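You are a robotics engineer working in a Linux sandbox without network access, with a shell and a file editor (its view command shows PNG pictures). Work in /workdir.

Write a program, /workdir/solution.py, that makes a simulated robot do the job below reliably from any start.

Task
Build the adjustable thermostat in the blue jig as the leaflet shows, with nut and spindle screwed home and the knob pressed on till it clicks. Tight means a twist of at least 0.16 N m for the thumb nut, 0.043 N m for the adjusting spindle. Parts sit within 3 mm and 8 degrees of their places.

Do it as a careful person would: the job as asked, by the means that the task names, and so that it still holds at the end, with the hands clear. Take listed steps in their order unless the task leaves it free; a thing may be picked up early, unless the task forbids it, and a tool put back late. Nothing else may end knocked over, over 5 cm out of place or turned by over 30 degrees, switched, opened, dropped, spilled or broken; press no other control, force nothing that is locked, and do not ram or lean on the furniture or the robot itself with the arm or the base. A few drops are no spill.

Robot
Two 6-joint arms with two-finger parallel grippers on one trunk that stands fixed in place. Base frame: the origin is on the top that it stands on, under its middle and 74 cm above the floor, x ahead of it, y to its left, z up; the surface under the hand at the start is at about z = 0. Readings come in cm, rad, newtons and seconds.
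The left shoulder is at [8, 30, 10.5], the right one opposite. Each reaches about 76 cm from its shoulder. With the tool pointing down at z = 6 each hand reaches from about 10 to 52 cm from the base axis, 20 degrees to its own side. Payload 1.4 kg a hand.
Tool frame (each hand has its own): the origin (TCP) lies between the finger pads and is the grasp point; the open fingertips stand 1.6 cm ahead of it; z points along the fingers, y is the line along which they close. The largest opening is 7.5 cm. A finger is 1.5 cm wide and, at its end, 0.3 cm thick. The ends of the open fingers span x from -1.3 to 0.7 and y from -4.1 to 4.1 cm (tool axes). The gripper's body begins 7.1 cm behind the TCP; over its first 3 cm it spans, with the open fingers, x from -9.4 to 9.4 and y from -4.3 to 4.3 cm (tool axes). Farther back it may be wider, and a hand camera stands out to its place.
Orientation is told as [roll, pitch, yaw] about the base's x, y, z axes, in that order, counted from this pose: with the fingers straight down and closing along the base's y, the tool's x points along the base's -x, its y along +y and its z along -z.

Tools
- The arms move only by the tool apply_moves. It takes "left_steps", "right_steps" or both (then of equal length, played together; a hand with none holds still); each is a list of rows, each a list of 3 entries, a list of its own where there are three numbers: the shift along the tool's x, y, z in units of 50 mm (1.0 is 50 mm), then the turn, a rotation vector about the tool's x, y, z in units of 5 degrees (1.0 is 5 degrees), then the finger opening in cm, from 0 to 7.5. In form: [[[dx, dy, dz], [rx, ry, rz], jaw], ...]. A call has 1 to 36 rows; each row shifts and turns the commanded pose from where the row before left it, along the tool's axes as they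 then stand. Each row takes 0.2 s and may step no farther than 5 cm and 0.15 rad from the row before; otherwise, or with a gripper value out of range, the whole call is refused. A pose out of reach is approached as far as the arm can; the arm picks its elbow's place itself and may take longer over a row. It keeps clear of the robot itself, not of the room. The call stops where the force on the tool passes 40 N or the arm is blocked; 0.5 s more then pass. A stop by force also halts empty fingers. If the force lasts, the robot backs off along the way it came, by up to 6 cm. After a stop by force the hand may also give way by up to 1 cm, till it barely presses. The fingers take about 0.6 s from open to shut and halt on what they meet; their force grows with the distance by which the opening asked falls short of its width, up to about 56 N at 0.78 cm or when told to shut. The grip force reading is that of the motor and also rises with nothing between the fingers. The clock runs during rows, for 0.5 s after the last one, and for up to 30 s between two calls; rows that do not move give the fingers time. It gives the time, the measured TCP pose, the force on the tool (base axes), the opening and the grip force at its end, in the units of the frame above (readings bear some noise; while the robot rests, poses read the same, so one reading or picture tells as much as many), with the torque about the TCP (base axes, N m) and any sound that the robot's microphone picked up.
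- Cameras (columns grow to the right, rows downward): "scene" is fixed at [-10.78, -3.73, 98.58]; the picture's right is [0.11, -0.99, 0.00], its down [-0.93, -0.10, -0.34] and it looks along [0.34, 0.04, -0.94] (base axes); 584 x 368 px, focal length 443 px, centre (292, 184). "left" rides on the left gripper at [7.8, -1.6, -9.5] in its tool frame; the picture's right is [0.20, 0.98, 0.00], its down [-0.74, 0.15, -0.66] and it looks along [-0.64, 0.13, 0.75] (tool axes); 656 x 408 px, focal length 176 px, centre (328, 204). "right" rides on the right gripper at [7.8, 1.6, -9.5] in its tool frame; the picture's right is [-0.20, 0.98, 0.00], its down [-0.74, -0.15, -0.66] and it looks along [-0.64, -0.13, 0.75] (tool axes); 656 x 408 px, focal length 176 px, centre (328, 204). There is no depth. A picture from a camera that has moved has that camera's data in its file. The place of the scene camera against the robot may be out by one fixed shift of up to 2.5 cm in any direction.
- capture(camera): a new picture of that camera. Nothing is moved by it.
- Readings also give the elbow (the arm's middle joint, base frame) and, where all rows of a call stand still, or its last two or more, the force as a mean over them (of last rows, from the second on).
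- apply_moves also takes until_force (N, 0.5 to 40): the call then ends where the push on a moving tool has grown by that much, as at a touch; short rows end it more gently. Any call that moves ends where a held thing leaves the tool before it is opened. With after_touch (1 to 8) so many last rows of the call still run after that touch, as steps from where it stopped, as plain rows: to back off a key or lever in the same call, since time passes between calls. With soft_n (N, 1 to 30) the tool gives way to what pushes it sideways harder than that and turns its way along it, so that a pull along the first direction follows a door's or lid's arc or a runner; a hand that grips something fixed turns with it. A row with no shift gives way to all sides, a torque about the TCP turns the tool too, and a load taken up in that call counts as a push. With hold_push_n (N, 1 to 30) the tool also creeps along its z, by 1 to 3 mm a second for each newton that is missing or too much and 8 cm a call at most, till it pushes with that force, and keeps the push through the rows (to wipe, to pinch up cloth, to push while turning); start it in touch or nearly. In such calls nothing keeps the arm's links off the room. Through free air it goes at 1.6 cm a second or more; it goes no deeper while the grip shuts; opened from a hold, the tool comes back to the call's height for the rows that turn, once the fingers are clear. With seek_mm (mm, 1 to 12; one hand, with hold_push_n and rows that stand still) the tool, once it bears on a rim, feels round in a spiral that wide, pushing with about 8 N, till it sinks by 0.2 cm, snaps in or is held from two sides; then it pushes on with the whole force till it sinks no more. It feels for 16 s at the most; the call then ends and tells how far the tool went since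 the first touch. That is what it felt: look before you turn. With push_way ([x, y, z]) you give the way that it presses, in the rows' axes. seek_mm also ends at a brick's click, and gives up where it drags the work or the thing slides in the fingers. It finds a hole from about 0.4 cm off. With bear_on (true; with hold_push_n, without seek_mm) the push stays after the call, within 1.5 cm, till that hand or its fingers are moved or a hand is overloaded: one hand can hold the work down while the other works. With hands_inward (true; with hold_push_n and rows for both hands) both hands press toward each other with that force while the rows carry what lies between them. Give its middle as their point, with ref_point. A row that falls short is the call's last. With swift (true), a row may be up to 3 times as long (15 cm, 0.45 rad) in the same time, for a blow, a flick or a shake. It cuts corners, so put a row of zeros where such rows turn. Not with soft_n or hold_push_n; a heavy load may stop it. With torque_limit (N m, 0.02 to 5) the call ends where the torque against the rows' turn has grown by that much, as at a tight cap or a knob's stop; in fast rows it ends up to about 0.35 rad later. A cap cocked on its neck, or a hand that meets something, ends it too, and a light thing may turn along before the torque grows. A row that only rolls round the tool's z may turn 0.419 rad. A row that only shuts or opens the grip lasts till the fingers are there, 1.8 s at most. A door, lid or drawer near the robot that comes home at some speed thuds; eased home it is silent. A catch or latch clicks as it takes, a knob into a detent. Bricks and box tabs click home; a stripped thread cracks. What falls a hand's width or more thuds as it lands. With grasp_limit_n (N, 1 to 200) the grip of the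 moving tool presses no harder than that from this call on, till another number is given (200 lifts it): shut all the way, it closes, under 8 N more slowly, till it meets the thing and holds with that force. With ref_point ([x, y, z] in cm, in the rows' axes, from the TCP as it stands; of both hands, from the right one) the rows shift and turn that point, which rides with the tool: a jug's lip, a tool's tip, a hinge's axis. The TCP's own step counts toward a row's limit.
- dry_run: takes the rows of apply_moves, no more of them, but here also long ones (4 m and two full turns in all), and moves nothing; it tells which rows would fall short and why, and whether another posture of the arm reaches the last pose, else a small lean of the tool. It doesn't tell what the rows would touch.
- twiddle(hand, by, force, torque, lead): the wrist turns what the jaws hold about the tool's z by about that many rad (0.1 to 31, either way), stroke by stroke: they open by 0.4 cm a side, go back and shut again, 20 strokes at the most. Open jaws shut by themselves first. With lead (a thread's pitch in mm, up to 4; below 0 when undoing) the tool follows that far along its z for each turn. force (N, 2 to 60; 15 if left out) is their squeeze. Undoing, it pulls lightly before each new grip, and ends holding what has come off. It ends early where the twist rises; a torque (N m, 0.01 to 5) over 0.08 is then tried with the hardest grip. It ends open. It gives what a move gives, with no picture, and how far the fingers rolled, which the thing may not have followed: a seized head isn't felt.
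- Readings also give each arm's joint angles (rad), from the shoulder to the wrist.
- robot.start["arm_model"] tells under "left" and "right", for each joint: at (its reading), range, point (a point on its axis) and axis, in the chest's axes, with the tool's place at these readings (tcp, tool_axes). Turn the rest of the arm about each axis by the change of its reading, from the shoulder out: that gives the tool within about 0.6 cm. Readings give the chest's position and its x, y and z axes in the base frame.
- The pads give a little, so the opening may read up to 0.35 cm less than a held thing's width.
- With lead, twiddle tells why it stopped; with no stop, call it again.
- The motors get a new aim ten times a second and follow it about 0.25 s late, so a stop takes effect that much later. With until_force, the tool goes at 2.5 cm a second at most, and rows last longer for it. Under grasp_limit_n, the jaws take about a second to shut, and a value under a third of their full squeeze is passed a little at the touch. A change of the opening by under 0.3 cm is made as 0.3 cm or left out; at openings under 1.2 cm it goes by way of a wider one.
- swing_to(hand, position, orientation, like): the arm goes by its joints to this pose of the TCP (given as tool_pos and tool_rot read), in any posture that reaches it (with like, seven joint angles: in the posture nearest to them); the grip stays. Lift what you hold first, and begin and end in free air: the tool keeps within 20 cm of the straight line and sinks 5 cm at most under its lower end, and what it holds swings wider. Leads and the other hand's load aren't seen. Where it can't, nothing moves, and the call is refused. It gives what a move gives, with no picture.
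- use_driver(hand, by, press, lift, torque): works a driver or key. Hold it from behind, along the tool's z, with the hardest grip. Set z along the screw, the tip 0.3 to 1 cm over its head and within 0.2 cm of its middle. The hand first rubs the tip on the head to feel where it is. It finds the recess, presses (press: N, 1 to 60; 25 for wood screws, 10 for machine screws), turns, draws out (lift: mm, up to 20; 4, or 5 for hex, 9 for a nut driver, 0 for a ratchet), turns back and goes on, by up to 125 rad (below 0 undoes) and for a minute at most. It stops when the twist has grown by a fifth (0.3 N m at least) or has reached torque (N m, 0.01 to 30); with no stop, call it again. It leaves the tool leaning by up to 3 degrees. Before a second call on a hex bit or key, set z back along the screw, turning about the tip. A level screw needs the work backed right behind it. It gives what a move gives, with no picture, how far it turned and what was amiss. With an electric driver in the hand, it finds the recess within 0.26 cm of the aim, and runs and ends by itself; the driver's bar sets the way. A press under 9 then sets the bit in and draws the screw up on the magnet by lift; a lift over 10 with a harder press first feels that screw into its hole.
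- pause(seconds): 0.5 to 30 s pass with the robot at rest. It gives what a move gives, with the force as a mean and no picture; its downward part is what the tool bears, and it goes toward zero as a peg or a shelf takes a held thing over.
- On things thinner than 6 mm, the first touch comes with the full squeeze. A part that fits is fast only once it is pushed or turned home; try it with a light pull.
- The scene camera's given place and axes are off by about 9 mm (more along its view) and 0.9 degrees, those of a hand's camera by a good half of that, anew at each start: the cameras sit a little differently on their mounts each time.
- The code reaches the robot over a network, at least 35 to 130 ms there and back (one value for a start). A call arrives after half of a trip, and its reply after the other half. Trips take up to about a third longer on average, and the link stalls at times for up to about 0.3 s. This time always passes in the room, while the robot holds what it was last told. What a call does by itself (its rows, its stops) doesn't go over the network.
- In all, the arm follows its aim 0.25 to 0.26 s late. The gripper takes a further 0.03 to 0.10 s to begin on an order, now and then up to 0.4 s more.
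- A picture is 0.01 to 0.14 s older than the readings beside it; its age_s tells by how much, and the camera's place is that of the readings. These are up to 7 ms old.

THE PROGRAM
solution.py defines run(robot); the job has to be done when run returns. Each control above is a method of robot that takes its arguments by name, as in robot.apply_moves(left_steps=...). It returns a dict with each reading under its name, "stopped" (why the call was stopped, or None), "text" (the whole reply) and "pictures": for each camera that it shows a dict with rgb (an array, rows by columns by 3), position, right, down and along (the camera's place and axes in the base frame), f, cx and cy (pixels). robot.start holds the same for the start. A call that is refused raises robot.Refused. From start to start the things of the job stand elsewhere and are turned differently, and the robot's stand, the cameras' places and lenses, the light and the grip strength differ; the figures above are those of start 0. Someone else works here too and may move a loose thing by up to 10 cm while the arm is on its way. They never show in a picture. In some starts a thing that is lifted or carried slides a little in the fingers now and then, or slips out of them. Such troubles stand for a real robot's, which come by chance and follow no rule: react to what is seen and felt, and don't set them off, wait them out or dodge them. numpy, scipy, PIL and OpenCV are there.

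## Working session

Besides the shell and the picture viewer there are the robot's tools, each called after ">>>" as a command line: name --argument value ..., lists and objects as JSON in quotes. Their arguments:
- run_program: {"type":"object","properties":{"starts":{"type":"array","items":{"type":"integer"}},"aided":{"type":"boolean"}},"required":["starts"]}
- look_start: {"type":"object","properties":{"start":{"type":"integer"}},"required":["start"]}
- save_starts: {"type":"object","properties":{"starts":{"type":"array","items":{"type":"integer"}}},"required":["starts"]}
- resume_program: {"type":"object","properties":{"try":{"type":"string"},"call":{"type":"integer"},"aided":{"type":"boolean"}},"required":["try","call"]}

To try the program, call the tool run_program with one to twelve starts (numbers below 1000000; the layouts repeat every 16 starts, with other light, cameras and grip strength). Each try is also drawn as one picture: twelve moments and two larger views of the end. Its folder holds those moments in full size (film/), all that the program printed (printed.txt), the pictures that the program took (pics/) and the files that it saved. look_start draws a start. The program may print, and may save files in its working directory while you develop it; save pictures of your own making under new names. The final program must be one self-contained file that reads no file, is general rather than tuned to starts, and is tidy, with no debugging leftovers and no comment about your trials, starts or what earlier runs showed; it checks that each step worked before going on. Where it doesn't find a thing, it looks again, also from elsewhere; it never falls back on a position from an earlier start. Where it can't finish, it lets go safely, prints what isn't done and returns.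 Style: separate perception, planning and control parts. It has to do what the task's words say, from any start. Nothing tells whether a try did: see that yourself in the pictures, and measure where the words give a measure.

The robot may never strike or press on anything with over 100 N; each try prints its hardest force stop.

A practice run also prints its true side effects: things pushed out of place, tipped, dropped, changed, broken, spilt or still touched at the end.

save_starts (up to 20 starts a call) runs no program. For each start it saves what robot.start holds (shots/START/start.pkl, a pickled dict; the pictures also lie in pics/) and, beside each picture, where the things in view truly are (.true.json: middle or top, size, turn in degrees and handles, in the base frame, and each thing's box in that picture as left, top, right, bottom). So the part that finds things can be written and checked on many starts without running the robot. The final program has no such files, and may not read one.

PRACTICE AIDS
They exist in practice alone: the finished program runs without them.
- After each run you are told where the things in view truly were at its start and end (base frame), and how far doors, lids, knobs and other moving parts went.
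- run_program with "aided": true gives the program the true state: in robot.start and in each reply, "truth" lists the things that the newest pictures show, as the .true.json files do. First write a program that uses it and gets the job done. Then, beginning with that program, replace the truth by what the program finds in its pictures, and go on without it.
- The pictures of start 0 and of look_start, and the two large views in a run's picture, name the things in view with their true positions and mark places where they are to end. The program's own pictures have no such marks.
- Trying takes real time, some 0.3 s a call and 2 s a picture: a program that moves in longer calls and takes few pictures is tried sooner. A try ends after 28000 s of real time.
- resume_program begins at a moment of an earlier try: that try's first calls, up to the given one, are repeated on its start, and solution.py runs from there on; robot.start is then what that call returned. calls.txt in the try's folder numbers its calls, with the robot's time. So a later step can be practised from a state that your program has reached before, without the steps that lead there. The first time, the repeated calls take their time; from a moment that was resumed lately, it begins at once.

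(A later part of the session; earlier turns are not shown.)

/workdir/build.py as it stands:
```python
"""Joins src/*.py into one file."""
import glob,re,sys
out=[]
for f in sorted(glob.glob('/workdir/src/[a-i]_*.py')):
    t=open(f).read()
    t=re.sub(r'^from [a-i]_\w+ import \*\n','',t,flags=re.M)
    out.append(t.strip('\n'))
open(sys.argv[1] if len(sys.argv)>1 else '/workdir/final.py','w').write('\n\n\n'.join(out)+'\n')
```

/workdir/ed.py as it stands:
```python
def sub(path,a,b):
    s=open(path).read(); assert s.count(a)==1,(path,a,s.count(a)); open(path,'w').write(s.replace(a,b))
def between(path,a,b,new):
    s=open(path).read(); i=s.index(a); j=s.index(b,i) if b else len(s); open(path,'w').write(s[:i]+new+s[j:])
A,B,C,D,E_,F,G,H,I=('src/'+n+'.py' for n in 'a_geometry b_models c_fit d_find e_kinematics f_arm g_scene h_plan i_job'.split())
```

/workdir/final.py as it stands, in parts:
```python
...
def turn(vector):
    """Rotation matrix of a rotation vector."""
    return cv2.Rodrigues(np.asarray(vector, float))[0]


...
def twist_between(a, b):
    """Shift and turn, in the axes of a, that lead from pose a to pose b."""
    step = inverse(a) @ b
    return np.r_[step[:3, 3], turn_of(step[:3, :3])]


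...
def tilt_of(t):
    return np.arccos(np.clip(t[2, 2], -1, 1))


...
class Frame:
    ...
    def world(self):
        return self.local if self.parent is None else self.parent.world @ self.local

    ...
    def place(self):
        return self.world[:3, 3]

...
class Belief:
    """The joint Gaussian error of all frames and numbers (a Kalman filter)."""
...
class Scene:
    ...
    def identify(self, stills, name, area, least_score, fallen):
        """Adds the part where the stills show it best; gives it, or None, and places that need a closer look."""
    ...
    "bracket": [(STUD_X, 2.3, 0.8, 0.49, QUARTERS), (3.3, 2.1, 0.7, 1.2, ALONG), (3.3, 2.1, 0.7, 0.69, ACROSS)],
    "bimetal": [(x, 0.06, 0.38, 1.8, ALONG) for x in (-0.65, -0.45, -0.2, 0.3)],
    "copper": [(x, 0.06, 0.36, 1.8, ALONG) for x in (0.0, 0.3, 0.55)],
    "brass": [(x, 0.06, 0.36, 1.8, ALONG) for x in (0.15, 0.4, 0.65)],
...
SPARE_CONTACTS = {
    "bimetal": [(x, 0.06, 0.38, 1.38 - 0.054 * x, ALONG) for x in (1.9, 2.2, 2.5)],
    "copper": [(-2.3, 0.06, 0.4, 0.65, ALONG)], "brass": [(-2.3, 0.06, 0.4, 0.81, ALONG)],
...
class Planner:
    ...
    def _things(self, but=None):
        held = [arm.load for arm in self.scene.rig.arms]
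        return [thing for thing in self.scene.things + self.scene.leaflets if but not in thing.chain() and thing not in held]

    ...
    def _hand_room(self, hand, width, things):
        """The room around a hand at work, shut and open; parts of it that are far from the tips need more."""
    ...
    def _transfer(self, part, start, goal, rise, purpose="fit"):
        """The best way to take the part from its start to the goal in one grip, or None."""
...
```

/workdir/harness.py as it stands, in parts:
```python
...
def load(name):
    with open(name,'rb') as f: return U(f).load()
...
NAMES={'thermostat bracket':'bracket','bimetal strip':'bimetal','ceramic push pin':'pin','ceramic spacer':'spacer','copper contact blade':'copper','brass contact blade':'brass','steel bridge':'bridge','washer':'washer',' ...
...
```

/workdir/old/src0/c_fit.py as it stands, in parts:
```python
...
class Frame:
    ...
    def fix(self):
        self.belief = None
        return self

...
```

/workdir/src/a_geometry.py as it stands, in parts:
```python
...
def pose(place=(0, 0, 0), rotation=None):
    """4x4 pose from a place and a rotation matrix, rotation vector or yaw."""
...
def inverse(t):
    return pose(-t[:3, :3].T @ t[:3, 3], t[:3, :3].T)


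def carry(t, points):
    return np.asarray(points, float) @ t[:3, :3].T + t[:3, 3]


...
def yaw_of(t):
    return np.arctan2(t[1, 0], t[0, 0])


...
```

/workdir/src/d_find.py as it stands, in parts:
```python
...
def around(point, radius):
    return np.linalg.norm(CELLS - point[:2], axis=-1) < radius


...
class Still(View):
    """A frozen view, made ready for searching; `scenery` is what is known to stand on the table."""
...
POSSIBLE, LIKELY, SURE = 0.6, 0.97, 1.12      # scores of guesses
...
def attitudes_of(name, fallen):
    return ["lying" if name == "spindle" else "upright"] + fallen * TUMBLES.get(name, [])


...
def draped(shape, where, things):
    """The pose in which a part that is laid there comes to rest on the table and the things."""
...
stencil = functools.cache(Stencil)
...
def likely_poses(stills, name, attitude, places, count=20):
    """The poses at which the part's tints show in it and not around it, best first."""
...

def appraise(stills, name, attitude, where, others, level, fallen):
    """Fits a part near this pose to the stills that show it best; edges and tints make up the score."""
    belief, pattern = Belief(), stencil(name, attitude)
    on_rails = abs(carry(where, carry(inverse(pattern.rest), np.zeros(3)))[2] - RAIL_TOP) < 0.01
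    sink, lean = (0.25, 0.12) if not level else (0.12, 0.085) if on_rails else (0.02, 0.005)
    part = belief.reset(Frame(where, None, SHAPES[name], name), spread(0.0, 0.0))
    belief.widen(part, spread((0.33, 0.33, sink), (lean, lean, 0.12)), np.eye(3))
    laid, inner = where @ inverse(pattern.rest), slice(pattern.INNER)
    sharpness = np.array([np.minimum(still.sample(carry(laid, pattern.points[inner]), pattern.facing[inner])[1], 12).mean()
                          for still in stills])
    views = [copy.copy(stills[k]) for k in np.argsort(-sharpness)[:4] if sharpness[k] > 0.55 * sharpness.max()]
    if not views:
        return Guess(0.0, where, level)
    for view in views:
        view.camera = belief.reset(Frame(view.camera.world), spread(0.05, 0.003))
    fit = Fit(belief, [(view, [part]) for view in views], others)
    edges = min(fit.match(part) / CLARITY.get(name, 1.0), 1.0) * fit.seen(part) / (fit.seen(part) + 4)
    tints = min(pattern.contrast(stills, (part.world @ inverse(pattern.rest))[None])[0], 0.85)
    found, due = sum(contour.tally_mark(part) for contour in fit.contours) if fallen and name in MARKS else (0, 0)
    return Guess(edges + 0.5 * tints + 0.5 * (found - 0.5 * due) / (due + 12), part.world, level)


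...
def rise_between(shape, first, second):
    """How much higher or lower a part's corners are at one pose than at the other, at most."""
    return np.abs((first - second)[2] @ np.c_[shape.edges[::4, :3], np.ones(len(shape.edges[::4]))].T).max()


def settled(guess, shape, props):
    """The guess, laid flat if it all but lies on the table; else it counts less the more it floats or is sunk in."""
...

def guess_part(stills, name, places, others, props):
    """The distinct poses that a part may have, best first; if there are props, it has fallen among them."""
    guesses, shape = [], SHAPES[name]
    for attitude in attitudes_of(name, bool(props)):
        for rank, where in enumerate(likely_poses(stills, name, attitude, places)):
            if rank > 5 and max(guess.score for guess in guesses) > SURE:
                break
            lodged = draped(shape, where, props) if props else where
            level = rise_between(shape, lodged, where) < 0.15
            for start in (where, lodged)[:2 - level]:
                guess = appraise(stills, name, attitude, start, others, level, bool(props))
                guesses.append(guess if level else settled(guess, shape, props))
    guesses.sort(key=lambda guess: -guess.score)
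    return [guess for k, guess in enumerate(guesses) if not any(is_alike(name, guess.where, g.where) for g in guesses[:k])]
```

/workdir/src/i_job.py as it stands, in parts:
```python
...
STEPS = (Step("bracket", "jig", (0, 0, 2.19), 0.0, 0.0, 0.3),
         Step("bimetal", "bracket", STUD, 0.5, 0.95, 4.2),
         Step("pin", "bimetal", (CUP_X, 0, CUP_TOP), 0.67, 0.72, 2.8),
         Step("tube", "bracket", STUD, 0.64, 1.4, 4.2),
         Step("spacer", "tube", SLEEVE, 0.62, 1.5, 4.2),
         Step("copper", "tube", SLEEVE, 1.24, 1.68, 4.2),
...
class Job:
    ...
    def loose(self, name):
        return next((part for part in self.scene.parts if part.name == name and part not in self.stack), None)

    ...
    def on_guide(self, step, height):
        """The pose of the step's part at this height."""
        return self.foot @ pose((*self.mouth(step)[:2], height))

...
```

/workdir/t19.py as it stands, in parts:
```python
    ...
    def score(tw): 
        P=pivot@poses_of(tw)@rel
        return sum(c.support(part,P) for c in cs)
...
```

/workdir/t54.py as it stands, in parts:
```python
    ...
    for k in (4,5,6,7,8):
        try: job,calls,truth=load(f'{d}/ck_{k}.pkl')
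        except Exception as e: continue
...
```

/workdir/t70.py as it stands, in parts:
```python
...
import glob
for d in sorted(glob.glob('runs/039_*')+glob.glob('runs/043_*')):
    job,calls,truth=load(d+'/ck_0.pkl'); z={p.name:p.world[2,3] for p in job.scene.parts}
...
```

```bash
cd /workdir && cp -r src old/src_2250 && cat > e_tmp.py <<'E'
from ed import *
sub(D,'''def appraise(stills, name, attitude, where, others, level, fallen):
    """Fits a part near this pose to the stills that show it best; edges and tints make up the score."""
    belief, pattern = Belief(), stencil(name, attitude)
    on_rails = abs(carry(where, carry(inverse(pattern.rest), np.zeros(3)))[2] - RAIL_TOP) < 0.01
    sink, lean = (0.25, 0.12) if not level else (0.12, 0.085) if on_rails else (0.02, 0.005)
''','''def appraise(stills, name, attitude, where, others, bearing, fallen):
    """Fits a part near this pose to the stills that show it best; edges and tints make up the score."""
    belief, pattern, (sink, lean), level = Belief(), stencil(name, attitude), BEARINGS[bearing], bearing == "level"
''')
sub(D,'''            level = rise_between(shape, lodged, where) < 0.15
            for start in (where, lodged)[:2 - level]:
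                guess = appraise(stills, name, attitude, start, others, level, bool(props))
                guesses.append(guess if level else settled(guess, shape, props))
''','''            fitted = functools.partial(appraise, stills, name, attitude, others=others, fallen=bool(props))
            if rise_between(shape, lodged, where) > 0.15:
                guesses += [settled(fitted(start, bearing="lodged"), shape, props) for start in (where, lodged)]
                continue
            if abs((where @ inverse(stencil(name, attitude).rest))[2, 3] - RAIL_TOP) < 0.01:
                tipped = fitted(where, bearing="tipped")
                if rise_between(shape, tipped.where, where) > 0.6:
                    guesses.append(tipped)
                    continue
                slip = tipped.where @ inverse(where)
                where = pose((*tipped.where[:2, 3], 0), yaw_of(slip)) @ pose(-where[:3, 3] * [1, 1, 0]) @ where
            guesses.append(fitted(where, bearing="level"))
''')
E
python3 e_tmp.py; grep -n "^Guess\|^CLARITY\|^SURE\|LIKELY" src/d_find.py; grep -n "def yaw_of" -A3 src/a_geometry.py; grep -n "^def pose" -A12 src/a_geometry.py
```

```text
165:Guess = collections.namedtuple("Guess", "score where level")      # level: it lies squarely on the table or a ledge
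167:CLARITY = {"knob": 0.75, "nut": 0.88}      # the share of their edges that show at best
168:POSSIBLE, LIKELY, SURE = 0.6, 0.97, 1.12      # scores of guesses
80:def yaw_of(t):
81-    return np.arctan2(t[1, 0], t[0, 0])
82-
83-
43:def pose(place=(0, 0, 0), rotation=None):
44-    """4x4 pose from a place and a rotation matrix, rotation vector or yaw."""
45-    result = np.eye(4)
46-    result[:3, 3] = place
47-    if rotation is not None:
48-        rotation = np.asarray(rotation, float)
49-        if rotation.ndim == 0:
50-            rotation = rotation * UP
51-        result[:3, :3] = rotation if rotation.ndim == 2 else turn(rotation)
52-    return result
53-
54-
55-def inverse(t):
```

```bash
cd /workdir && cat > e_tmp.py <<'E'
from ed import *
between(D,'def guess_part(','    guesses.sort(key=lambda guess: -guess.score)\n    return [guess for k','''def guesses_at(stills, name, attitude, where, others, props):
    """What becomes of a likely pose when it is fitted: lodged among the props, tipped off a rail, or level."""
    shape, fitted = SHAPES[name], functools.partial(appraise, stills, name, attitude, others=others, fallen=bool(props))
    lodged = draped(shape, where, props) if props else where
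    if rise_between(shape, lodged, where) > 0.15:
        return [settled(fitted(start, bearing="lodged"), shape, props) for start in (where, lodged)]
    if abs((where @ inverse(stencil(name, attitude).rest))[2, 3] - RAIL_TOP) > 0.01:
        return [fitted(where, bearing="level")]
    tipped = fitted(where, bearing="tipped")
    if rise_between(shape, tipped.where, where) > 0.6:
        return [tipped]
    level = pose((*tipped.where[:2, 3], where[2, 3]), turn(yaw_of(tipped.where @ inverse(where)) * UP) @ where[:3, :3])
    return [fitted(level, bearing="level")._replace(score=tipped.score)]


def guess_part(stills, name, places, others, props):
    """The distinct poses that a part may have, best first; if there are props, it has fallen among them."""
    guesses = []
    for attitude in attitudes_of(name, bool(props)):
        for rank, where in enumerate(likely_poses(stills, name, attitude, places)):
            if rank > 5 and max(guess.score for guess in guesses) > SURE:
                break
            guesses += guesses_at(stills, name, attitude, where, others, props)
''')
sub(D,'POSSIBLE, LIKELY, SURE =','BEARINGS = {"level": (0.02, 0.005), "tipped": (0.12, 0.085), "lodged": (0.25, 0.12)}      # doubts of height and lean\nPOSSIBLE, LIKELY, SURE =')
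E
python3 e_tmp.py; sed -n '/^def guesses_at/,$p' src/d_find.py | tail -16
cat > t71.py <<'E'
from harness import *
import glob, d_find
E={}
for f in sorted(glob.glob('runs/039_*/stills.pkl')+glob.glob('runs/04[23]_*/stills.pkl'))[int(sys.argv[1])::2]:
    s,stills,truth=load(f)
    stills=[Still(v,[*s.fixtures.values(),*s.leaflets]) for v in stills]
    rack=s.fixtures['rack']; p=rack.place
    true=pose((np.round((p[0]-2.5)/5)*5+2.5,np.round((p[1]-1)/5)*5+1,0),-np.pi/2); fix=true@inverse(rack.world)
    out=f[5:16]
    for part in [p for p in s.parts if p.name in PLATES]:
        t=next(t for t in truth.values() if NAMES.get(t['name'])==part.name)
        s.parts.remove(part)
        new,d=s.identify(stills,part.name,around(part.middle,6.),LIKELY,False)
        def e(p):
            w=fix@p.world; c=carry(w,p.shape.middle)-t['centre']; return np.r_[c[:2],w[2,3],np.degrees(yaw_of(w))-t['yaw']]
        out+=f" | {part.name[:3]} %.2f %.2f %.2f %.0f"%tuple(e(part))+(" > %.2f %.2f %.2f %.0f"%tuple(e(new)) if new else ' NONE')
        if new: s.parts.remove(new)
        s.parts.append(part)
    print(out,flush=True)
E
(timeout 550 ./py t71.py 0 > o1.txt 2>&1 &  timeout 550 ./py t71.py 1 > o2.txt 2>&1; wait); cat o1.txt o2.txt | sed 's/0\./\./g'
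```

```text
    if rise_between(shape, tipped.where, where) > 0.6:
        return [tipped]
    level = pose((*tipped.where[:2, 3], where[2, 3]), turn(yaw_of(tipped.where @ inverse(where)) * UP) @ where[:3, :3])
    return [fitted(level, bearing="level")._replace(score=tipped.score)]


def guess_part(stills, name, places, others, props):
    """The distinct poses that a part may have, best first; if there are props, it has fallen among them."""
    guesses = []
    for attitude in attitudes_of(name, bool(props)):
        for rank, where in enumerate(likely_poses(stills, name, attitude, places)):
            if rank > 5 and max(guess.score for guess in guesses) > SURE:
                break
            guesses += guesses_at(stills, name, attitude, where, others, props)
    guesses.sort(key=lambda guess: -guess.score)
    return [guess for k, guess in enumerate(guesses) if not any(is_alike(name, guess.where, g.where) for g in guesses[:k])]
039_start49 | bri .51 -.03 1.44 -0 > .48 .04 1.40 0 | bim .41 -.06 1.57 -0 > .40 -.11 1.42 -0 | cop .32 -.10 1.53 0 > .39 -.08 1.41 0 | bra .49 -.00 1.45 0 > .46 -.03 1.41 0
039_start51 | bri .62 .28 1.43 1 > .63 .27 1.40 1 | bim .55 .02 1.47 1 > .57 .02 1.41 1 | cop .56 .09 1.55 0 > .58 .10 1.41 0 | bra .58 .18 1.53 0 > .61 .19 1.41 0
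039_start53 | bri .40 -.01 1.51 -0 > .42 -.04 1.41 -0 | bim .58 -.07 1.47 -1 > .58 -.09 1.40 -0 | cop .51 -.03 1.50 -0 > .53 -.02 1.41 -0 | bra .50 -.16 1.51 -1 > .55 -.11 1.41 -1
039_start55 | bri .35 -.36 1.46 -1 > .39 -.33 1.40 -1 | bim .31 -.29 1.55 -1 > .33 -.31 1.42 -1 | cop .23 -.28 1.51 -1 > .26 -.28 1.41 -1 | bra .37 -.32 1.53 -1 > .44 -.27 1.41 -0
039_start57 | bri .48 .05 1.44 -0 > .50 .04 1.40 0 | bim .48 -.08 1.47 1 > .48 .02 1.41 1 | cop .40 -.04 1.48 -0 > .38 .10 1.41 -0 | bra .54 -.00 1.43 1 > .55 .08 1.40 0
039_start59 | bri .48 .11 1.45 0 > .50 .14 1.40 0 | bim .44 .07 1.49 0 > .45 .07 1.41 0 | cop .47 .11 1.44 0 > .49 .11 1.40 0 | bra .46 .16 1.41 1 > .47 .20 1.40 1
042_start62 | bri .49 .19 1.44 1 > .52 .28 1.40 1 | bim .54 .10 1.44 1 > .55 .11 1.40 1 | cop .51 .15 1.41 1 > .51 .12 1.40 1 | bra .48 .21 1.40 0 > .49 .22 1.40 0
042_start69 | bri .44 .13 1.50 -0 > .42 .15 1.41 -0 | bim .58 -.02 1.46 -0 > .58 -.02 1.41 -0 | cop .59 .09 1.41 -0 > .58 .09 1.40 -0 | bra .47 -.03 1.63 -1 > .50 .00 1.42 -1
043_start69 | bri .58 .09 1.47 -0 > .61 .10 1.40 -0 | bim .53 .04 1.58 -0 > .56 .01 1.41 -0 | cop .49 .03 1.52 -0 > .52 .09 1.41 -0 | bra .53 -.09 1.50 -1 > .57 -.02 1.40 -0
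039_start50 | bri .52 -.30 1.39 -0 > .52 -.30 1.40 -0 | bim .34 -.07 1.54 -0 > .36 -.11 1.41 -0 | cop .32 -.21 1.51 -1 > .34 -.20 1.41 -1 | bra .45 -.16 1.47 -0 > .46 -.16 1.41 -0
039_start52 | bri .49 .02 1.51 0 > .51 .01 1.41 0 | bim .42 -.10 1.54 0 > .46 .07 1.41 0 | cop .39 -.01 1.48 1 > .41 .04 1.40 1 | bra .40 .06 1.48 1 > .43 .07 1.41 1
039_start54 | bri .50 -.00 1.41 -0 > .49 .00 1.40 -0 | bim .41 .09 1.51 -1 > .43 .03 1.41 -0 | cop .47 .01 1.45 -0 > .47 -.00 1.41 -0 | bra .47 -.04 1.47 -0 > .50 -.03 1.40 -0
039_start56 | bri .47 -.08 1.39 -0 > .48 -.08 1.40 -0 | bim .60 -.01 1.42 1 > .61 -.03 1.40 1 | cop .51 -.01 1.42 0 > .53 -.00 1.40 0 | bra .46 -.12 1.49 -0 > .53 -.01 1.40 0
039_start58 | bri .53 .18 1.39 0 > .52 .18 1.40 0 | bim .36 .19 1.58 0 > .40 .14 1.42 0 | cop .38 .18 1.51 1 > .40 .17 1.41 1 | bra .35 .17 1.49 0 > .37 .15 1.41 0
039_start60 | bri .50 -.06 1.49 1 > .51 -.02 1.41 0 | bim .47 -.04 1.97 -0 > .48 -.03 1.99 0 | cop .40 -.02 1.49 -1 > .41 -.03 1.41 -1 | bra .46 -.01 1.49 0 > .46 -.00 1.41 0
042_start64 | bri .60 -.22 1.46 0 > .62 -.22 1.41 0 | bim .47 -.07 1.44 0 > .49 -.07 1.40 0 | cop .46 -.10 1.44 0 > .43 -.07 1.40 -0 | bra .55 -.19 1.47 -0 > .55 -.15 1.41 -0
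042_start71 | bri .31 -.03 1.51 0 > .33 -.03 1.41 -0 | bim .35 -.12 1.65 0 > .34 -.15 1.41 0 | cop .27 -.06 1.48 -0 > .28 -.08 1.41 -0 | bra .34 -.09 1.53 0 > .37 -.06 1.41 0
043_start71 | bri .33 -.11 1.44 -0 > .33 -.12 1.41 -0 | bim .37 -.14 1.59 -0 > .38 -.18 1.42 -0 | cop .29 -.14 1.55 -0 > .32 -.14 1.41 -1 | bra .37 -.14 1.53 0 > .41 -.13 1.41 0
```

```bash
cd /workdir && cat > t72.py <<'E'
from harness import *
import glob
Arm.may_take=lambda s,q:True
for d in sorted(glob.glob('runs/039_*')+glob.glob('runs/043_*'))[int(sys.argv[1])::2]:
    out=d[5:8]+d[-2:]; r0=None
    for k in (1,5,7):
        try: job,calls,truth=load(d+f'/ck_{k}.pkl')
        except Exception: continue
        step=STEPS[k]; part=job.loose(step.name); rack=job.scene.fixtures['rack']
        if r0 is None: r0=rack.world
        if part is None: continue
        if tilt_of(part.world)<.2: part.put(pose((*part.place[:2],1.405),yaw_of(part.world)),None)
        goal, rise = job.on_guide(step, step.release), max(step.clear, STUD_TOP) + 1.0 - step.release
        pl=job.planner; pl.stances={}; pl.whim=0
        w=pl._transfer(part,part.world,goal,rise)
        if not w: out+=f' | {step.name[:3]} NONE'; continue
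        tip=carry(w.hold,TIP*UP); th=pl._things(part)
        out+=f' | {step.name[:3]} m{w.merit:.2f} x{tip[0]:.2f} z{tip[2]:.2f} l{np.degrees(np.arcsin(w.hold[0,2])):.0f} {"+" if w.hold[0,0]>0 else "-"} room {pl._hand_room(part.world@w.hold,w.width,th):.2f} {pl._hand_room(w.goal@w.hold,w.width,th):.2f}'
    print(out,twist_between(r0,rack.world)[:2],flush=True)
E
(timeout 550 ./py t72.py 0 > o1.txt 2>&1 &  timeout 550 ./py t72.py 1 > o2.txt 2>&1; wait); cat o1.txt o2.txt | sed 's/0\./\./g'
```

```text
03949 | bim m.94 x-.53 z-.32 l0 - room -.01 .13 | cop m.71 x1.05 z-.18 l15 - room .20 .02 | bra m1.25 x.52 z-.30 l0 - room .41 .00 [ .02 -.04]
03951 | bim m.45 x-.08 z-.06 l0 - room -.03 .39 | cop m.87 x1.05 z-.18 l15 - room .34 -.00 | bra m.81 x.77 z-.30 l0 - room .09 -.02 [.01 .06]
03953 | bim m.47 x-.31 z-.13 l10 - room -.08 .17 | cop m1.31 x.42 z-.30 l0 - room .32 .11 | bra m1.24 x.77 z-.30 l0 - room .20 -.02 [.02 .04]
03955 | bim m.62 x-.44 z-.30 l5 - room -.08 .08 | cop m.41 x.67 z-.06 l0 - room -.03 .29 | bra m.98 x.77 z-.30 l0 - room .12 .01 [.01 .01]
03957 | bim m.76 x-.45 z-.13 l20 + room .05 .19 | cop m.45 x.24 z-.24 l20 + room -.08 .03 | bra m1.25 x.77 z-.30 l0 - room .36 .01 [-.04 -.  ]
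03959 | bim m.76 x-.45 z-.17 l5 - room .05 .21 | cop m1.15 x.67 z-.30 l0 - room .20 .11 | bra m.95 x1.01 z-.24 l10 - room .42 -.05 [.01 .04]
04369 | bim m.62 x-.53 z-.19 l0 - room -.10 .26 | cop m1.28 x.42 z-.30 l0 - room .32 .08 | bra m1.24 x.77 z-.30 l0 - room .20 -.01 [-.02 -.03]
03950 | bim m.79 x-.53 z-.32 l0 - room -.09 .13 | cop m1.38 x.12 z-.30 l0 - room .20 .09 | bra m1.29 x.77 z-.30 l0 - room .20 .00 [-.04 -.05]
03952 | bim m.53 x-.42 z-.10 l30 + room .03 .16 | cop m.73 x.12 z-.30 l0 - room -.07 .10 | bra m1.21 x.52 z-.30 l0 - room .20 -.00 [.04 .07]
03954 | bim m.69 x-.53 z-.19 l0 - room -.05 .26 | cop m1.21 x.12 z-.30 l0 - room .14 .11 | bra m1.33 x.52 z-.30 l0 - room .41 .01 [-.07  .04]
03956 | bim m.44 x-.72 z-.18 l-10 - room -.06 .20 | cop m1.35 x.12 z-.30 l0 - room .18 .12 | bra m1.29 x.52 z-.30 l0 - room .41 -.01 [.02 .06]
03958 | bim m.91 x-.53 z-.32 l0 - room .00 .13 | cop m1.31 x.12 z-.30 l0 - room .41 .11 | bra m1.22 x.77 z-.30 l0 - room .36 -.00 [-.08 -.07]
03960 | bim m1.39 x-.72 z-.33 l5 - room .55 .09 | cop m1.13 x.67 z-.30 l0 - room .36 .09 | bra m1.26 x.52 z-.30 l0 - room .41 -.02 [-.01 -.  ]
04371 | bim m.47 x-.53 z-.06 l0 - room -.03 .39 | cop m.38 x.42 z-.06 l0 - room -.03 .31 | bra m.89 x.77 z-.30 l0 - room .12 -.02 [-.05  .06]
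```

```bash
cd /workdir && cat > e_tmp.py <<'E'
from ed import *
sub(H,'for x in (-0.65, -0.45, -0.2, 0.3)],','for x in (-0.9, -0.65, -0.35, 0.3)],')
sub(H,'"copper": [(x, 0.06, 0.36, 1.8, ALONG) for x in (0.0, 0.3, 0.55)],','"copper": [(x, 0.06, 0.36, 1.8, ALONG) for x in (-0.45, 0.0, 0.3, 0.55, 0.8)],')
sub(H,'"bimetal": [(x, 0.06, 0.38, 1.38 - 0.054 * x, ALONG) for x in (1.9, 2.2, 2.5)],','"bimetal": [(-1.1, 0.06, 0.38, 1.8, ALONG), *((x, 0.06, 0.38, 1.38 - 0.054 * x, ALONG) for x in (1.9, 2.2, 2.5))],')
sub(I,'0.67, 0.72, 2.8)','0.67, 0.8, 2.8)')
E
python3 e_tmp.py; sed -i 's/for k in (1,5,7)/for k in (1,5)/; s/,twist_between(r0,rack.world)\[:2\]//' t72.py
(timeout 550 ./py t72.py 0 > o1.txt 2>&1 &  timeout 550 ./py t72.py 1 > o2.txt 2>&1; wait); cat o1.txt o2.txt | sed 's/0\./\./g'; grep -h "LOWER pin" runs/039_*/log.txt runs/04[23]_*/log.txt | awk '{printf "%s %s; ", $5,$6}'
```

```text
03949 | bim m1.43 x-.78 z-.32 l0 - room .18 .13 | cop m.92 x1.30 z-.18 l15 - room .35 .02
03951 | bim m.78 x-.78 z-.32 l0 - room -.10 .13 | cop m1.14 x.92 z-.30 l0 - room .36 .07
03953 | bim m.80 x-.78 z-.32 l0 - room -.07 .13 | cop m1.31 x.42 z-.30 l0 - room .32 .11
03955 | bim m.62 x-.44 z-.30 l5 - room -.08 .08 | cop m.76 x-.33 z-.30 l0 - room -.01 .04
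03957 | bim m1.03 x-.78 z-.32 l0 - room .10 .13 | cop m1.01 x-.33 z-.30 l0 - room .08 .09
03959 | bim m1.19 x-.78 z-.32 l0 - room .16 .13 | cop m1.15 x.67 z-.30 l0 - room .20 .11
04369 | bim m.87 x-.78 z-.32 l0 - room -.05 .13 | cop m1.28 x.42 z-.30 l0 - room .32 .08
03950 | bim m1.20 x-.78 z-.32 l0 - room .10 .13 | cop m1.38 x.12 z-.30 l0 - room .20 .09
03952 | bim m.77 x-.67 z-.10 l30 + room .16 .17 | cop m1.39 x-.33 z-.30 l0 - room .20 .10
03954 | bim m1.09 x-.78 z-.32 l0 - room .05 .13 | cop m1.22 x-.33 z-.30 l0 - room .30 .11
03956 | bim m.72 x-.78 z-.32 l0 - room -.04 .13 | cop m1.40 x-.33 z-.30 l0 - room .41 .12
03958 | bim m1.39 x-.78 z-.32 l0 - room .18 .13 | cop m1.31 x.12 z-.30 l0 - room .41 .11
03960 | bim m1.42 x-.97 z-.33 l5 - room .59 .11 | cop m1.23 x.92 z-.30 l0 - room .20 .09
04371 | bim m.47 x-.71 z-.04 l5 - room -.00 .35 | cop m.78 x-.33 z-.30 l0 - room -.01 .07
True 0.00; True 0.01; True 0.08; True -0.02; True -0.01; True 0.11; True -0.05; True 0.04; True -0.05; True 0.18; True -0.01; True 0.01; True 0.08; True -0.01; True -0.00; True -0.00; True -0.07; True -0.06; 
```

```bash
cd /workdir && cat > e_tmp.py <<'E'
from ed import *
sub(H,'for x in (-0.9, -0.65, -0.35, 0.3)],','for x in (-0.9, -0.65, -0.35, 0.3, 0.8)],')
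sub(H,'(-0.45, 0.0, 0.3, 0.55, 0.8)','(-0.5, 0.0, 0.3, 0.6)')
E
python3 e_tmp.py; sed -i 's/for k in (1,5)/for k in (1,)/' t72.py
(timeout 550 ./py t72.py 0 > o1.txt 2>&1 &  timeout 550 ./py t72.py 1 > o2.txt 2>&1; wait); cat o1.txt o2.txt | sed 's/0\./\./g'; python3 build.py final.py && python3 lint.py final.py; cp sol_pinch.py solution.py
```

```text
03949 | bim m1.43 x-.78 z-.32 l0 - room .18 .13
03951 | bim m.79 x1.30 z-.20 l15 - room .25 .05
03953 | bim m.80 x-.78 z-.32 l0 - room -.07 .13
03955 | bim m.93 x.92 z-.32 l0 - room .15 .13
03957 | bim m1.03 x-.78 z-.32 l0 - room .10 .13
03959 | bim m1.19 x-.78 z-.32 l0 - room .16 .13
04369 | bim m.87 x-.78 z-.32 l0 - room -.05 .13
03950 | bim m1.20 x-.78 z-.32 l0 - room .10 .13
03952 | bim m.77 x-.67 z-.10 l30 + room .16 .17
03954 | bim m1.09 x-.78 z-.32 l0 - room .05 .13
03956 | bim m.72 x-.78 z-.32 l0 - room -.04 .13
03958 | bim m1.39 x-.78 z-.32 l0 - room .18 .13
03960 | bim m1.42 x-.97 z-.33 l5 - room .59 .11
04371 | bim m1.08 x.92 z-.32 l0 - room .20 .13
once: ['run']
undefined: ['reason', 'refusal', 'setback']
long lines 0 130
1538 def open(self, gap):
1655 trial = self._fit(views, [part], only=[part])
1656 if trial.evidence(part) > need and trial.match(part, faint=True) > 0.66:
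1657 best, need, fit = self.belief.snapshot(), trial.evidence(part), trial
2529 print(f"Trying again to thread the {step.name} on: {setback}.")
2693 print(f"Setting the pin in anew: {setback}.")
2705 print(f"The bimetal was not straightened: {setback}.")
2734 print(f"Trying again to {what}: {setback}.")
2767 print(f"All parts are fitted, but not in place any more: {shifted}." if shifted else "The thermostat is built.")
2769 print(f"Stopped, as {reason}. Not done: {', '.join(step.name for step in steps)}.")
no such member: ['COARSE', 'INNER', 'JOINTS', 'SIDES', '__dict__']
```

>>> run_program --starts '[71,51,57,47,64,69]' --aided true

```text
start 71: the program ran to its end; ended at 3025 s after 3957 calls; force stops 0; side effects: st washer is still touched; picture: runs/044_start71/film.png
truly, at the start (base frame, cm): thermostat bracket middle [11.8, 5.9, 2.1], turned -4.0 degrees; bimetal strip middle [19.5, 20.5, 1.8], turned -84.0 degrees; ceramic push pin middle [37.0, 1.1, 0.7], turned -6.0 degrees; square ceramic tube middle [33.6, 14.5, 1.0], turned -137.0 degrees; ceramic spacer middle [20.5, -14.6, 2.7], turned -90.0 degrees; copper contact blade middle [23.2, 19.8, 1.6], turned -91.0 degrees; ceramic spacer middle [29.3, -22.0, 1.9], turned -92.0 degrees; brass contact blade middle [28.6, 21.5, 1.4], turned -90.0 degrees; ceramic spacer middle [23.7, -18.7, 1.9], turned -119.0 degrees; steel bridge middle [34.2, 22.0, 1.8], turned -86.0 degrees; washer middle [30.6, -16.8, 1.7], turned -107.0 degrees; red stop ring middle [25.3, -23.4, 2.6], turned -90.0 degrees; thumb nut middle [40.6, -19.8, 0.6], turned -171.0 degrees; adjusting spindle middle [16.5, -24.5, 0.9], turned 51.0 degrees; black knob middle [19.8, -32.4, 0.9], turned -50.0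 degrees; stiff-lead thermostat middle [32.6, -41.2, 4.7], turned -84.0 degrees
truly, at the end (base frame, cm): thermostat bracket middle [22.5, 1.0, 4.0], turned -90.0 degrees; bimetal strip middle [22.4, 1.3, 2.8], turned -93.0 degrees; ceramic spacer middle [22.6, 3.2, 3.6], turned -45.0 degrees; copper contact blade middle [22.6, 2.9, 3.3], turned -90.0 degrees; ceramic spacer middle [22.5, 3.1, 2.8], turned -139.0 degrees; brass contact blade middle [22.5, 2.4, 3.8], turned -89.0 degrees; ceramic spacer middle [22.5, 3.2, 4.3], turned -58.0 degrees; steel bridge middle [22.5, 0.6, 5.0], turned -90.0 degrees; red stop ring middle [25.3, -23.4, 2.6], turned -90.0 degrees; thumb nut middle [40.6, -19.8, 0.6], turned -171.0 degrees; adjusting spindle middle [16.5, -24.5, 0.9], turned 51.0 degrees; black knob middle [19.8, -32.4, 0.9], turned -50.0 degrees; stiff-lead thermostat middle [32.6, -41.2, 4.7], turned -84.0 degrees; stiff-lead thermostat middle [26.4, -41.1, 4.7], turned -77.0 degrees; thermostat leaflet middle [56.1, 3.9, 13.3], turned -86.0 degrees; stiff-lead thermostat middle [26.4, -47.4, 4.7], turned -97.0 degrees
Trying again to fit the brass: the brass has slid too far up between the fingers.
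Trying again to fit the washer: dropped for a test.
[3954 2634s] 01, in persist
    if action():
       ~~~~~~^^
  File "/workdir/src/i_job.py", line 612, in <lambda>
    self.persist(f"fit the {step.name}", lambda: self.fit_part(step))
                                                 ~~~~~~~~~~~~~^^^^^^
  File "/workdir/harness.py", line 63, in g
    t=time.time(); r=f(self,*a,**k)
                     ~^^^^^^^^^^^^^
  File "/workdir/src/i_job.py", line 515, in fit_part
    part = self.locate(step.name)
  File "/workdir/src/i_job.py", line 229, in locate
    raise Failure(f"the {name} is nowhere to be seen")
i_job.Failure: the washer is nowhere to be seen

[3954 2634s] END 10

start 51: the program ran to its end; ended at 2897 s after 4211 calls; force stops 0; side effects: none; picture: runs/044_start51/film.png
truly, at the start (base frame, cm): thermostat bracket middle [41.6, -24.5, 2.1], turned -58.0 degrees; bimetal strip middle [20.9, 25.6, 1.8], turned -88.0 degrees; ceramic spacer middle [20.5, -9.6, 2.7], turned -90.0 degrees; copper contact blade middle [24.6, 26.8, 1.6], turned -86.0 degrees; ceramic spacer middle [27.2, -14.2, 1.9], turned -75.0 degrees; brass contact blade middle [28.2, 26.5, 1.4], turned -90.0 degrees; ceramic spacer middle [20.5, -18.4, 2.7], turned -90.0 degrees; steel bridge middle [34.3, 25.9, 1.8], turned -85.0 degrees; red stop ring middle [25.3, -18.4, 2.6], turned -90.0 degrees; thumb nut middle [14.4, -24.2, 0.6], turned 17.0 degrees; adjusting spindle middle [32.3, 15.4, 0.9], turned 85.0 degrees; black knob middle [9.4, 13.3, 0.9], turned 143.0 degrees; stiff-lead thermostat middle [32.6, -36.2, 4.7], turned -84.0 degrees; stiff-lead thermostat middle [32.6, -42.3, 4.7], turned -103.0 degrees; stiff-lead thermostat middle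 [26.4, -36.1, 4.7], turned -77.0 degrees; thermostat leaflet middle [49.4, 4.2, 13.3], turned -86.0 degrees
truly, at the end (base frame, cm): thermostat bracket middle [22.5, 6.0, 4.0], turned -90.0 degrees; bimetal strip middle [22.4, 6.3, 2.8], turned -90.0 degrees; ceramic push pin middle [22.4, 4.1, 3.2], turned 112.0 degrees; ceramic spacer middle [22.5, 8.1, 3.6], turned -150.0 degrees; copper contact blade middle [22.5, 7.9, 3.3], turned -91.0 degrees; ceramic spacer middle [22.5, 8.1, 4.3], turned 55.0 degrees; brass contact blade middle [22.5, 7.4, 3.8], turned -89.0 degrees; ceramic spacer middle [22.5, 8.2, 2.8], turned -103.0 degrees; steel bridge middle [22.5, 5.6, 5.0], turned -90.0 degrees; washer middle [21.9, 6.7, 4.9], turned -37.0 degrees; red stop ring middle [25.3, -18.4, 2.6], turned -90.0 degrees; thumb nut middle [14.4, -24.2, 0.6], turned 17.0 degrees; adjusting spindle middle [32.3, 15.4, 0.9], turned 85.0 degrees; black knob middle [9.4, 13.3, 0.9], turned 143.0 degrees; stiff-lead thermostat middle [32.6, -36.2, 4.7], turned -84.0 degrees; stiff-lead thermostat middle [26.4, -36.1, 4.7], turned -77.0 degrees
Trying again to fit the bridge: the left arm was stopped: stopped in row 10 (left hand): the held thing left the tool; the commanded pose is now the measured one.
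Trying again to fit the washer: dropped for a test.
[4203 2258s] 01, in persist
    if action():
       ~~~~~~^^
  File "/workdir/src/i_job.py", line 612, in <lambda>
    self.persist(f"fit the {step.name}", lambda: self.fit_part(step))
                                                 ~~~~~~~~~~~~~^^^^^^
  File "/workdir/harness.py", line 63, in g
    t=time.time(); r=f(self,*a,**k)
                     ~^^^^^^^^^^^^^
  File "/workdir/src/i_job.py", line 515, in fit_part
    part = self.locate(step.name)
  File "/workdir/src/i_job.py", line 229, in locate
    raise Failure(f"the {name} is nowhere to be seen")
i_job.Failure: the washer is nowhere to be seen

[4203 2258s] END 10

start 57: the program ran to its end; ended at 2305 s after 3292 calls; force stops 0; side effects: none; picture: runs/044_start57/film.png
truly, at the start (base frame, cm): thermostat bracket middle [1.9, 10.0, 2.1], turned 148.0 degrees; bimetal strip middle [19.4, 35.8, 1.8], turned -83.0 degrees; square ceramic tube middle [38.7, -11.7, 1.0], turned -129.0 degrees; ceramic spacer middle [20.5, 0.4, 2.7], turned -90.0 degrees; copper contact blade middle [25.2, 34.9, 1.6], turned -93.0 degrees; ceramic spacer middle [22.9, -3.6, 1.9], turned -97.0 degrees; brass contact blade middle [28.8, 36.0, 1.4], turned -88.0 degrees; ceramic spacer middle [20.6, -8.5, 2.7], turned -95.0 degrees; steel bridge middle [34.5, 36.5, 1.8], turned -84.0 degrees; red stop ring middle [25.3, -8.4, 2.6], turned -90.0 degrees; thumb nut middle [31.2, -18.3, 0.6], turned 124.0 degrees; adjusting spindle middle [37.0, 6.5, 0.9], turned -153.0 degrees; black knob middle [9.3, 0.3, 0.9], turned -96.0 degrees; thermostat leaflet middle [52.1, 24.6, 13.3], turned -88.0 degrees; stiff-lead thermostat middle [32.6, -32.3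, 4.7], turned -103.0 degrees; stiff-lead thermostat middle [32.6, -26.2, 4.7], turned -84.0 degrees
truly, at the end (base frame, cm): thermostat bracket middle [22.6, 16.0, 4.0], turned -90.0 degrees; bimetal strip middle [22.5, 16.2, 2.8], turned -90.0 degrees; ceramic spacer middle [22.6, 18.1, 4.3], turned -50.0 degrees; copper contact blade middle [22.6, 17.8, 3.3], turned -87.0 degrees; ceramic spacer middle [22.6, 18.1, 3.6], turned -159.0 degrees; brass contact blade middle [22.6, 17.4, 3.8], turned -88.0 degrees; ceramic spacer middle [22.5, 18.1, 2.8], turned -50.0 degrees; steel bridge middle [22.6, 15.5, 5.0], turned -90.0 degrees; washer middle [22.6, 18.0, 4.9], turned 123.0 degrees; red stop ring middle [25.3, -8.4, 2.6], turned -90.0 degrees; thumb nut middle [31.2, -18.3, 0.6], turned 124.0 degrees; adjusting spindle middle [37.0, 6.5, 0.9], turned -153.0 degrees; black knob middle [9.3, 0.3, 0.9], turned -96.0 degrees; thermostat leaflet middle [52.1, 24.6, 13.3], turned -88.0 degrees; stiff-lead thermostat middle [32.6, -32.3, 4.7], turned -103.0 degrees; stiff-lead thermostat middle [32.6, -26.2, 4.7], turned -84.0 degrees
Trying again to fit the washer: dropped for a test.
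Trying again to fit the washer: dropped for a test.
[3280 1986s] SHIFTED [] [0.09 0.13 0.07 0.05 0.04 0.03]
[3280 1986s] END 11

start 47: the program ran to its end; ended at 3331 s after 3674 calls; force stops 3, the hardest at 41 N; side effects: none; picture: runs/044_start47/film.png
truly, at the start (base frame, cm): thermostat bracket middle [9.0, -14.8, 2.1], turned -143.0 degrees; bimetal strip middle [20.4, 10.8, 1.8], turned -90.0 degrees; square ceramic tube middle [28.7, -20.7, 1.0], turned -144.0 degrees; ceramic spacer middle [25.4, -28.1, 1.9], turned -96.0 degrees; copper contact blade middle [26.5, 10.2, 1.6], turned -84.0 degrees; ceramic spacer middle [31.0, -31.6, 1.9], turned -122.0 degrees; brass contact blade middle [30.2, 11.5, 1.4], turned -89.0 degrees; ceramic spacer middle [20.5, -33.4, 2.7], turned -90.0 degrees; steel bridge middle [33.6, 11.0, 1.8], turned -90.0 degrees; red stop ring middle [25.3, -33.4, 2.6], turned -90.0 degrees; thumb nut middle [26.2, -42.2, 0.6], turned -170.0 degrees; black knob middle [41.5, -14.9, 0.9], turned -77.0 degrees; thermostat leaflet middle [55.5, -9.4, 13.3], turned -87.0 degrees; stiff-lead thermostat middle [32.6, -51.2, 4.7], turned -84.0 degrees; stiff-lead thermostat middle [26.4, -51.1, 4.7], turned -77.0 degrees; stiff-lead thermostat middle [32.6, -57.3, 4.7], turned -103.0 degrees
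truly, at the end (base frame, cm): thermostat bracket middle [22.5, -9.0, 4.0], turned -90.0 degrees; brass contact blade middle [22.6, -7.6, 3.8], turned -90.0 degrees; steel bridge middle [22.5, -9.4, 5.0], turned -90.0 degrees; red stop ring middle [25.3, -33.4, 2.6], turned -90.0 degrees; adjusting spindle middle [13.0, -39.8, 0.9], turned 65.0 degrees; black knob middle [41.5, -14.9, 0.9], turned -77.0 degrees; thermostat leaflet middle [55.5, -9.4, 13.3], turned -87.0 degrees; stiff-lead thermostat middle [26.4, -51.1, 4.7], turned -77.0 degrees; stiff-lead thermostat middle [32.6, -57.3, 4.7], turned -103.0 degrees; stiff-lead thermostat middle [20.2, -51.0, 4.7], turned -94.0 degrees; stiff-lead thermostat middle [26.4, -57.4, 4.7], turned -97.0 degrees; stiff-lead thermostat middle [20.2, -57.5, 4.7], turned -78.0 degrees
sured one.
Trying again to fit the washer: the left arm was stopped: stopped in row 20 (left hand): the arm was blocked (forearm on something outside); the commanded pose is now the measured one.
Trying again to fit the washer: the left arm was stopped: stopped in row 33 (left hand): the arm was blocked (forearm on something outside); the commanded pose is now the measured one.
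Trying again to fit the washer: the left arm was stopped: stopped in row 11 (left hand): the arm was blocked; the commanded pose is now the measured one.
Trying again to fit the washer: the left arm was stopped: stopped in row 8 (left hand): the force on the tool passed its limit at 41 N (the readings are from after the stop); the commanded pose is now the measured one.
Trying again to fit the washer: the left arm was stopped: stopped in row 34 (left hand): the arm was blocked (forearm on something outside); the commanded pose is now the measured one.
Trying again to fit the washer: the left arm was stopped: stopped in row 20 (left hand): the force on the tool passed its limit at 40 N (the readings are from after the stop); the commanded pose is now the measured one.
Trying again to fit the washer: the left arm was stopped: stopped in row 4 (left hand): the arm was blocked; the commanded pose is now the measured one.
Trying again to fit the washer: the left arm was stopped: stopped in row 14 (left hand): the arm was blocked (forearm on something outside); the commanded pose is now the measured one.
Trying again to fit the washer: the left arm was stopped: stopped in row 12 (left hand): the arm was blocked (forearm on something outside); the commanded pose is now the measured one.
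Trying again to fit the washer: the left arm was stopped: stopped in row 3 (left hand): the arm was blocked (forearm on something outside); the commanded pose is now the measured one.
[3671 2478s] ution.py", line 20, in run
    for step in STEPS[:NSTEPS]: job.carry_out(step)
                                ~~~~~~~~~~~~~^^^^^^
  File "/workdir/harness.py", line 63, in g
    t=time.time(); r=f(self,*a,**k)
                     ~^^^^^^^^^^^^^
  File "/workdir/src/i_job.py", line 612, in carry_out
    self.persist(f"fit the {step.name}", lambda: self.fit_part(step))
    ~~~~~~~~~~~~^^^^^^^^^^^^^^^^^^^^^^^^^^^^^^^^^^^^^^^^^^^^^^^^^^^^^
  File "/workdir/src/i_job.py", line 607, in persist
    raise Failure(f"it was not possible to {what}")
i_job.Failure: it was not possible to fit the washer

[3671 2478s] END 10

start 64: the program ran to its end; ended at 2205 s after 3269 calls; force stops 0; side effects: none; picture: runs/044_start64/film.png
truly, at the start (base frame, cm): thermostat bracket middle [39.5, 21.9, 2.1], turned 18.0 degrees; bimetal strip middle [25.4, 30.6, 1.8], turned -95.0 degrees; ceramic push pin middle [41.7, 2.5, 0.7], turned 40.0 degrees; ceramic spacer middle [31.2, -9.3, 1.9], turned -90.0 degrees; copper contact blade middle [30.6, 30.4, 1.6], turned -86.0 degrees; ceramic spacer middle [25.5, -8.9, 2.7], turned -93.0 degrees; brass contact blade middle [35.0, 31.1, 1.4], turned -91.0 degrees; ceramic spacer middle [25.5, -13.4, 2.7], turned -90.0 degrees; steel bridge middle [39.8, 31.7, 1.8], turned -88.0 degrees; washer middle [34.1, -5.9, 1.7], turned -85.0 degrees; red stop ring middle [30.3, -13.4, 2.6], turned -90.0 degrees; thumb nut middle [30.7, 19.0, 0.6], turned -135.0 degrees; adjusting spindle middle [37.9, 6.4, 0.9], turned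 70.0 degrees; black knob middle [15.3, -11.0, 0.9], turned -88.0 degrees; stiff-lead thermostat middle [37.6, -31.2, 4.7], turned -84.0 degrees; stiff-lead thermostat middle [37.6, -37.3, 4.7], turned -103.0 degrees
truly, at the end (base frame, cm): thermostat bracket middle [27.5, 11.0, 4.0], turned -90.0 degrees; ceramic spacer middle [27.4, 13.0, 3.6], turned 44.0 degrees; copper contact blade middle [27.4, 12.8, 3.3], turned -91.0 degrees; ceramic spacer middle [27.4, 13.0, 4.3], turned -30.0 degrees; brass contact blade middle [27.5, 12.3, 3.8], turned -90.0 degrees; ceramic spacer middle [27.5, 13.1, 2.8], turned 88.0 degrees; steel bridge middle [27.5, 10.6, 5.0], turned -91.0 degrees; washer middle [27.4, 13.0, 4.9], turned 37.0 degrees; red stop ring middle [30.3, -13.4, 2.6], turned -90.0 degrees; thumb nut middle [30.7, 19.0, 0.6], turned -135.0 degrees; adjusting spindle middle [37.9, 6.4, 0.9], turned 70.0 degrees; black knob middle [15.3, -11.0, 0.9], turned -88.0 degrees; thermostat leaflet middle [57.0, 19.5, 13.3], turned -93.0 degrees; stiff-lead thermostat middle [37.6, -31.2, 4.7], turned -84.0 degrees; stiff-lead thermostat middle [31.4, -31.1, 4.7], turned -77.0 degrees; stiff-lead thermostat middle [25.2, -31.0, 4.7], turned -94.0 degrees
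Trying again to fit the washer: dropped for a test.
Trying again to fit the washer: dropped for a test.
[3256 1873s] SHIFTED [] [0.08 0.09 0.03 0.02 0.03 0.03]
[3256 1873s] END 11

start 69: the program ran to its end; ended at 2592 s after 3397 calls; force stops 0; side effects: none; picture: runs/044_start69/film.png
truly, at the start (base frame, cm): thermostat bracket middle [43.5, -3.5, 2.1], turned -86.0 degrees; bimetal strip middle [25.2, 20.7, 1.8], turned -91.0 degrees; ceramic spacer middle [25.5, -14.6, 2.7], turned -90.0 degrees; copper contact blade middle [29.8, 21.0, 1.6], turned -90.0 degrees; ceramic spacer middle [27.8, -18.7, 1.9], turned -96.0 degrees; brass contact blade middle [34.4, 20.9, 1.4], turned -92.0 degrees; ceramic spacer middle [34.8, -23.2, 1.9], turned -52.0 degrees; steel bridge middle [38.5, 21.3, 1.8], turned -84.0 degrees; washer middle [33.9, -18.7, 1.7], turned -76.0 degrees; red stop ring middle [30.3, -23.4, 2.6], turned -90.0 degrees; thumb nut middle [22.9, 10.3, 0.6], turned 13.0 degrees; adjusting spindle middle [39.3, 9.8, 0.9], turned -35.0 degrees; black knob middle [34.6, -4.3, 0.9], turned 62.0 degrees; stiff-lead thermostat middle [37.6, -41.2, 4.7], turned -84.0 degrees; stiff-lead thermostat middle [31.4, -41.1, 4.7], turned -77.0 degrees; stiff-lead thermostat middle [37.6, -47.3, 4.7], turned -103.0 degrees
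truly, at the end (base frame, cm): thermostat bracket middle [27.5, 1.0, 4.0], turned -90.0 degrees; copper contact blade middle [27.4, 2.8, 3.3], turned -87.0 degrees; ceramic spacer middle [27.4, 3.1, 4.3], turned -95.0 degrees; brass contact blade middle [27.4, 2.4, 3.8], turned -89.0 degrees; steel bridge middle [27.4, 0.7, 5.0], turned -90.0 degrees; washer middle [27.5, 3.1, 4.9], turned -111.0 degrees; red stop ring middle [30.3, -23.4, 2.6], turned -90.0 degrees; thumb nut middle [22.9, 10.3, 0.6], turned 13.0 degrees; adjusting spindle middle [39.3, 9.8, 0.9], turned -35.0 degrees; black knob middle [34.6, -4.3, 0.9], turned 62.0 degrees; stiff-lead thermostat middle [37.6, -41.2, 4.7], turned -84.0 degrees; stiff-lead thermostat middle [31.4, -41.1, 4.7], turned -77.0 degrees; stiff-lead thermostat middle [37.6, -47.3, 4.7], turned -103.0 degrees; stiff-lead thermostat middle [31.4, -47.4, 4.7], turned -97.0 degrees; stiff-lead thermostat middle [25.2, -41.0, 4.7], turned -94.0 degrees; stiff-lead thermostat middle [25.2, -47.5, 4.7], turned -78.0 degrees
Trying again to fit the washer: dropped for a test.
Trying again to fit the washer: the left arm was stopped: stopped in row 2 (left hand): the held thing left the tool; the commanded pose is now the measured one.
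Trying again to fit the washer: dropped for a test.
Trying again to fit the washer: the right arm was stopped: stopped in row 2 (right hand): the held thing left the tool; the commanded pose is now the measured one.
[3383 2140s] SHIFTED [] [0.1  0.1  0.07 0.03 0.01 0.02]
[3383 2140s] END 11
```

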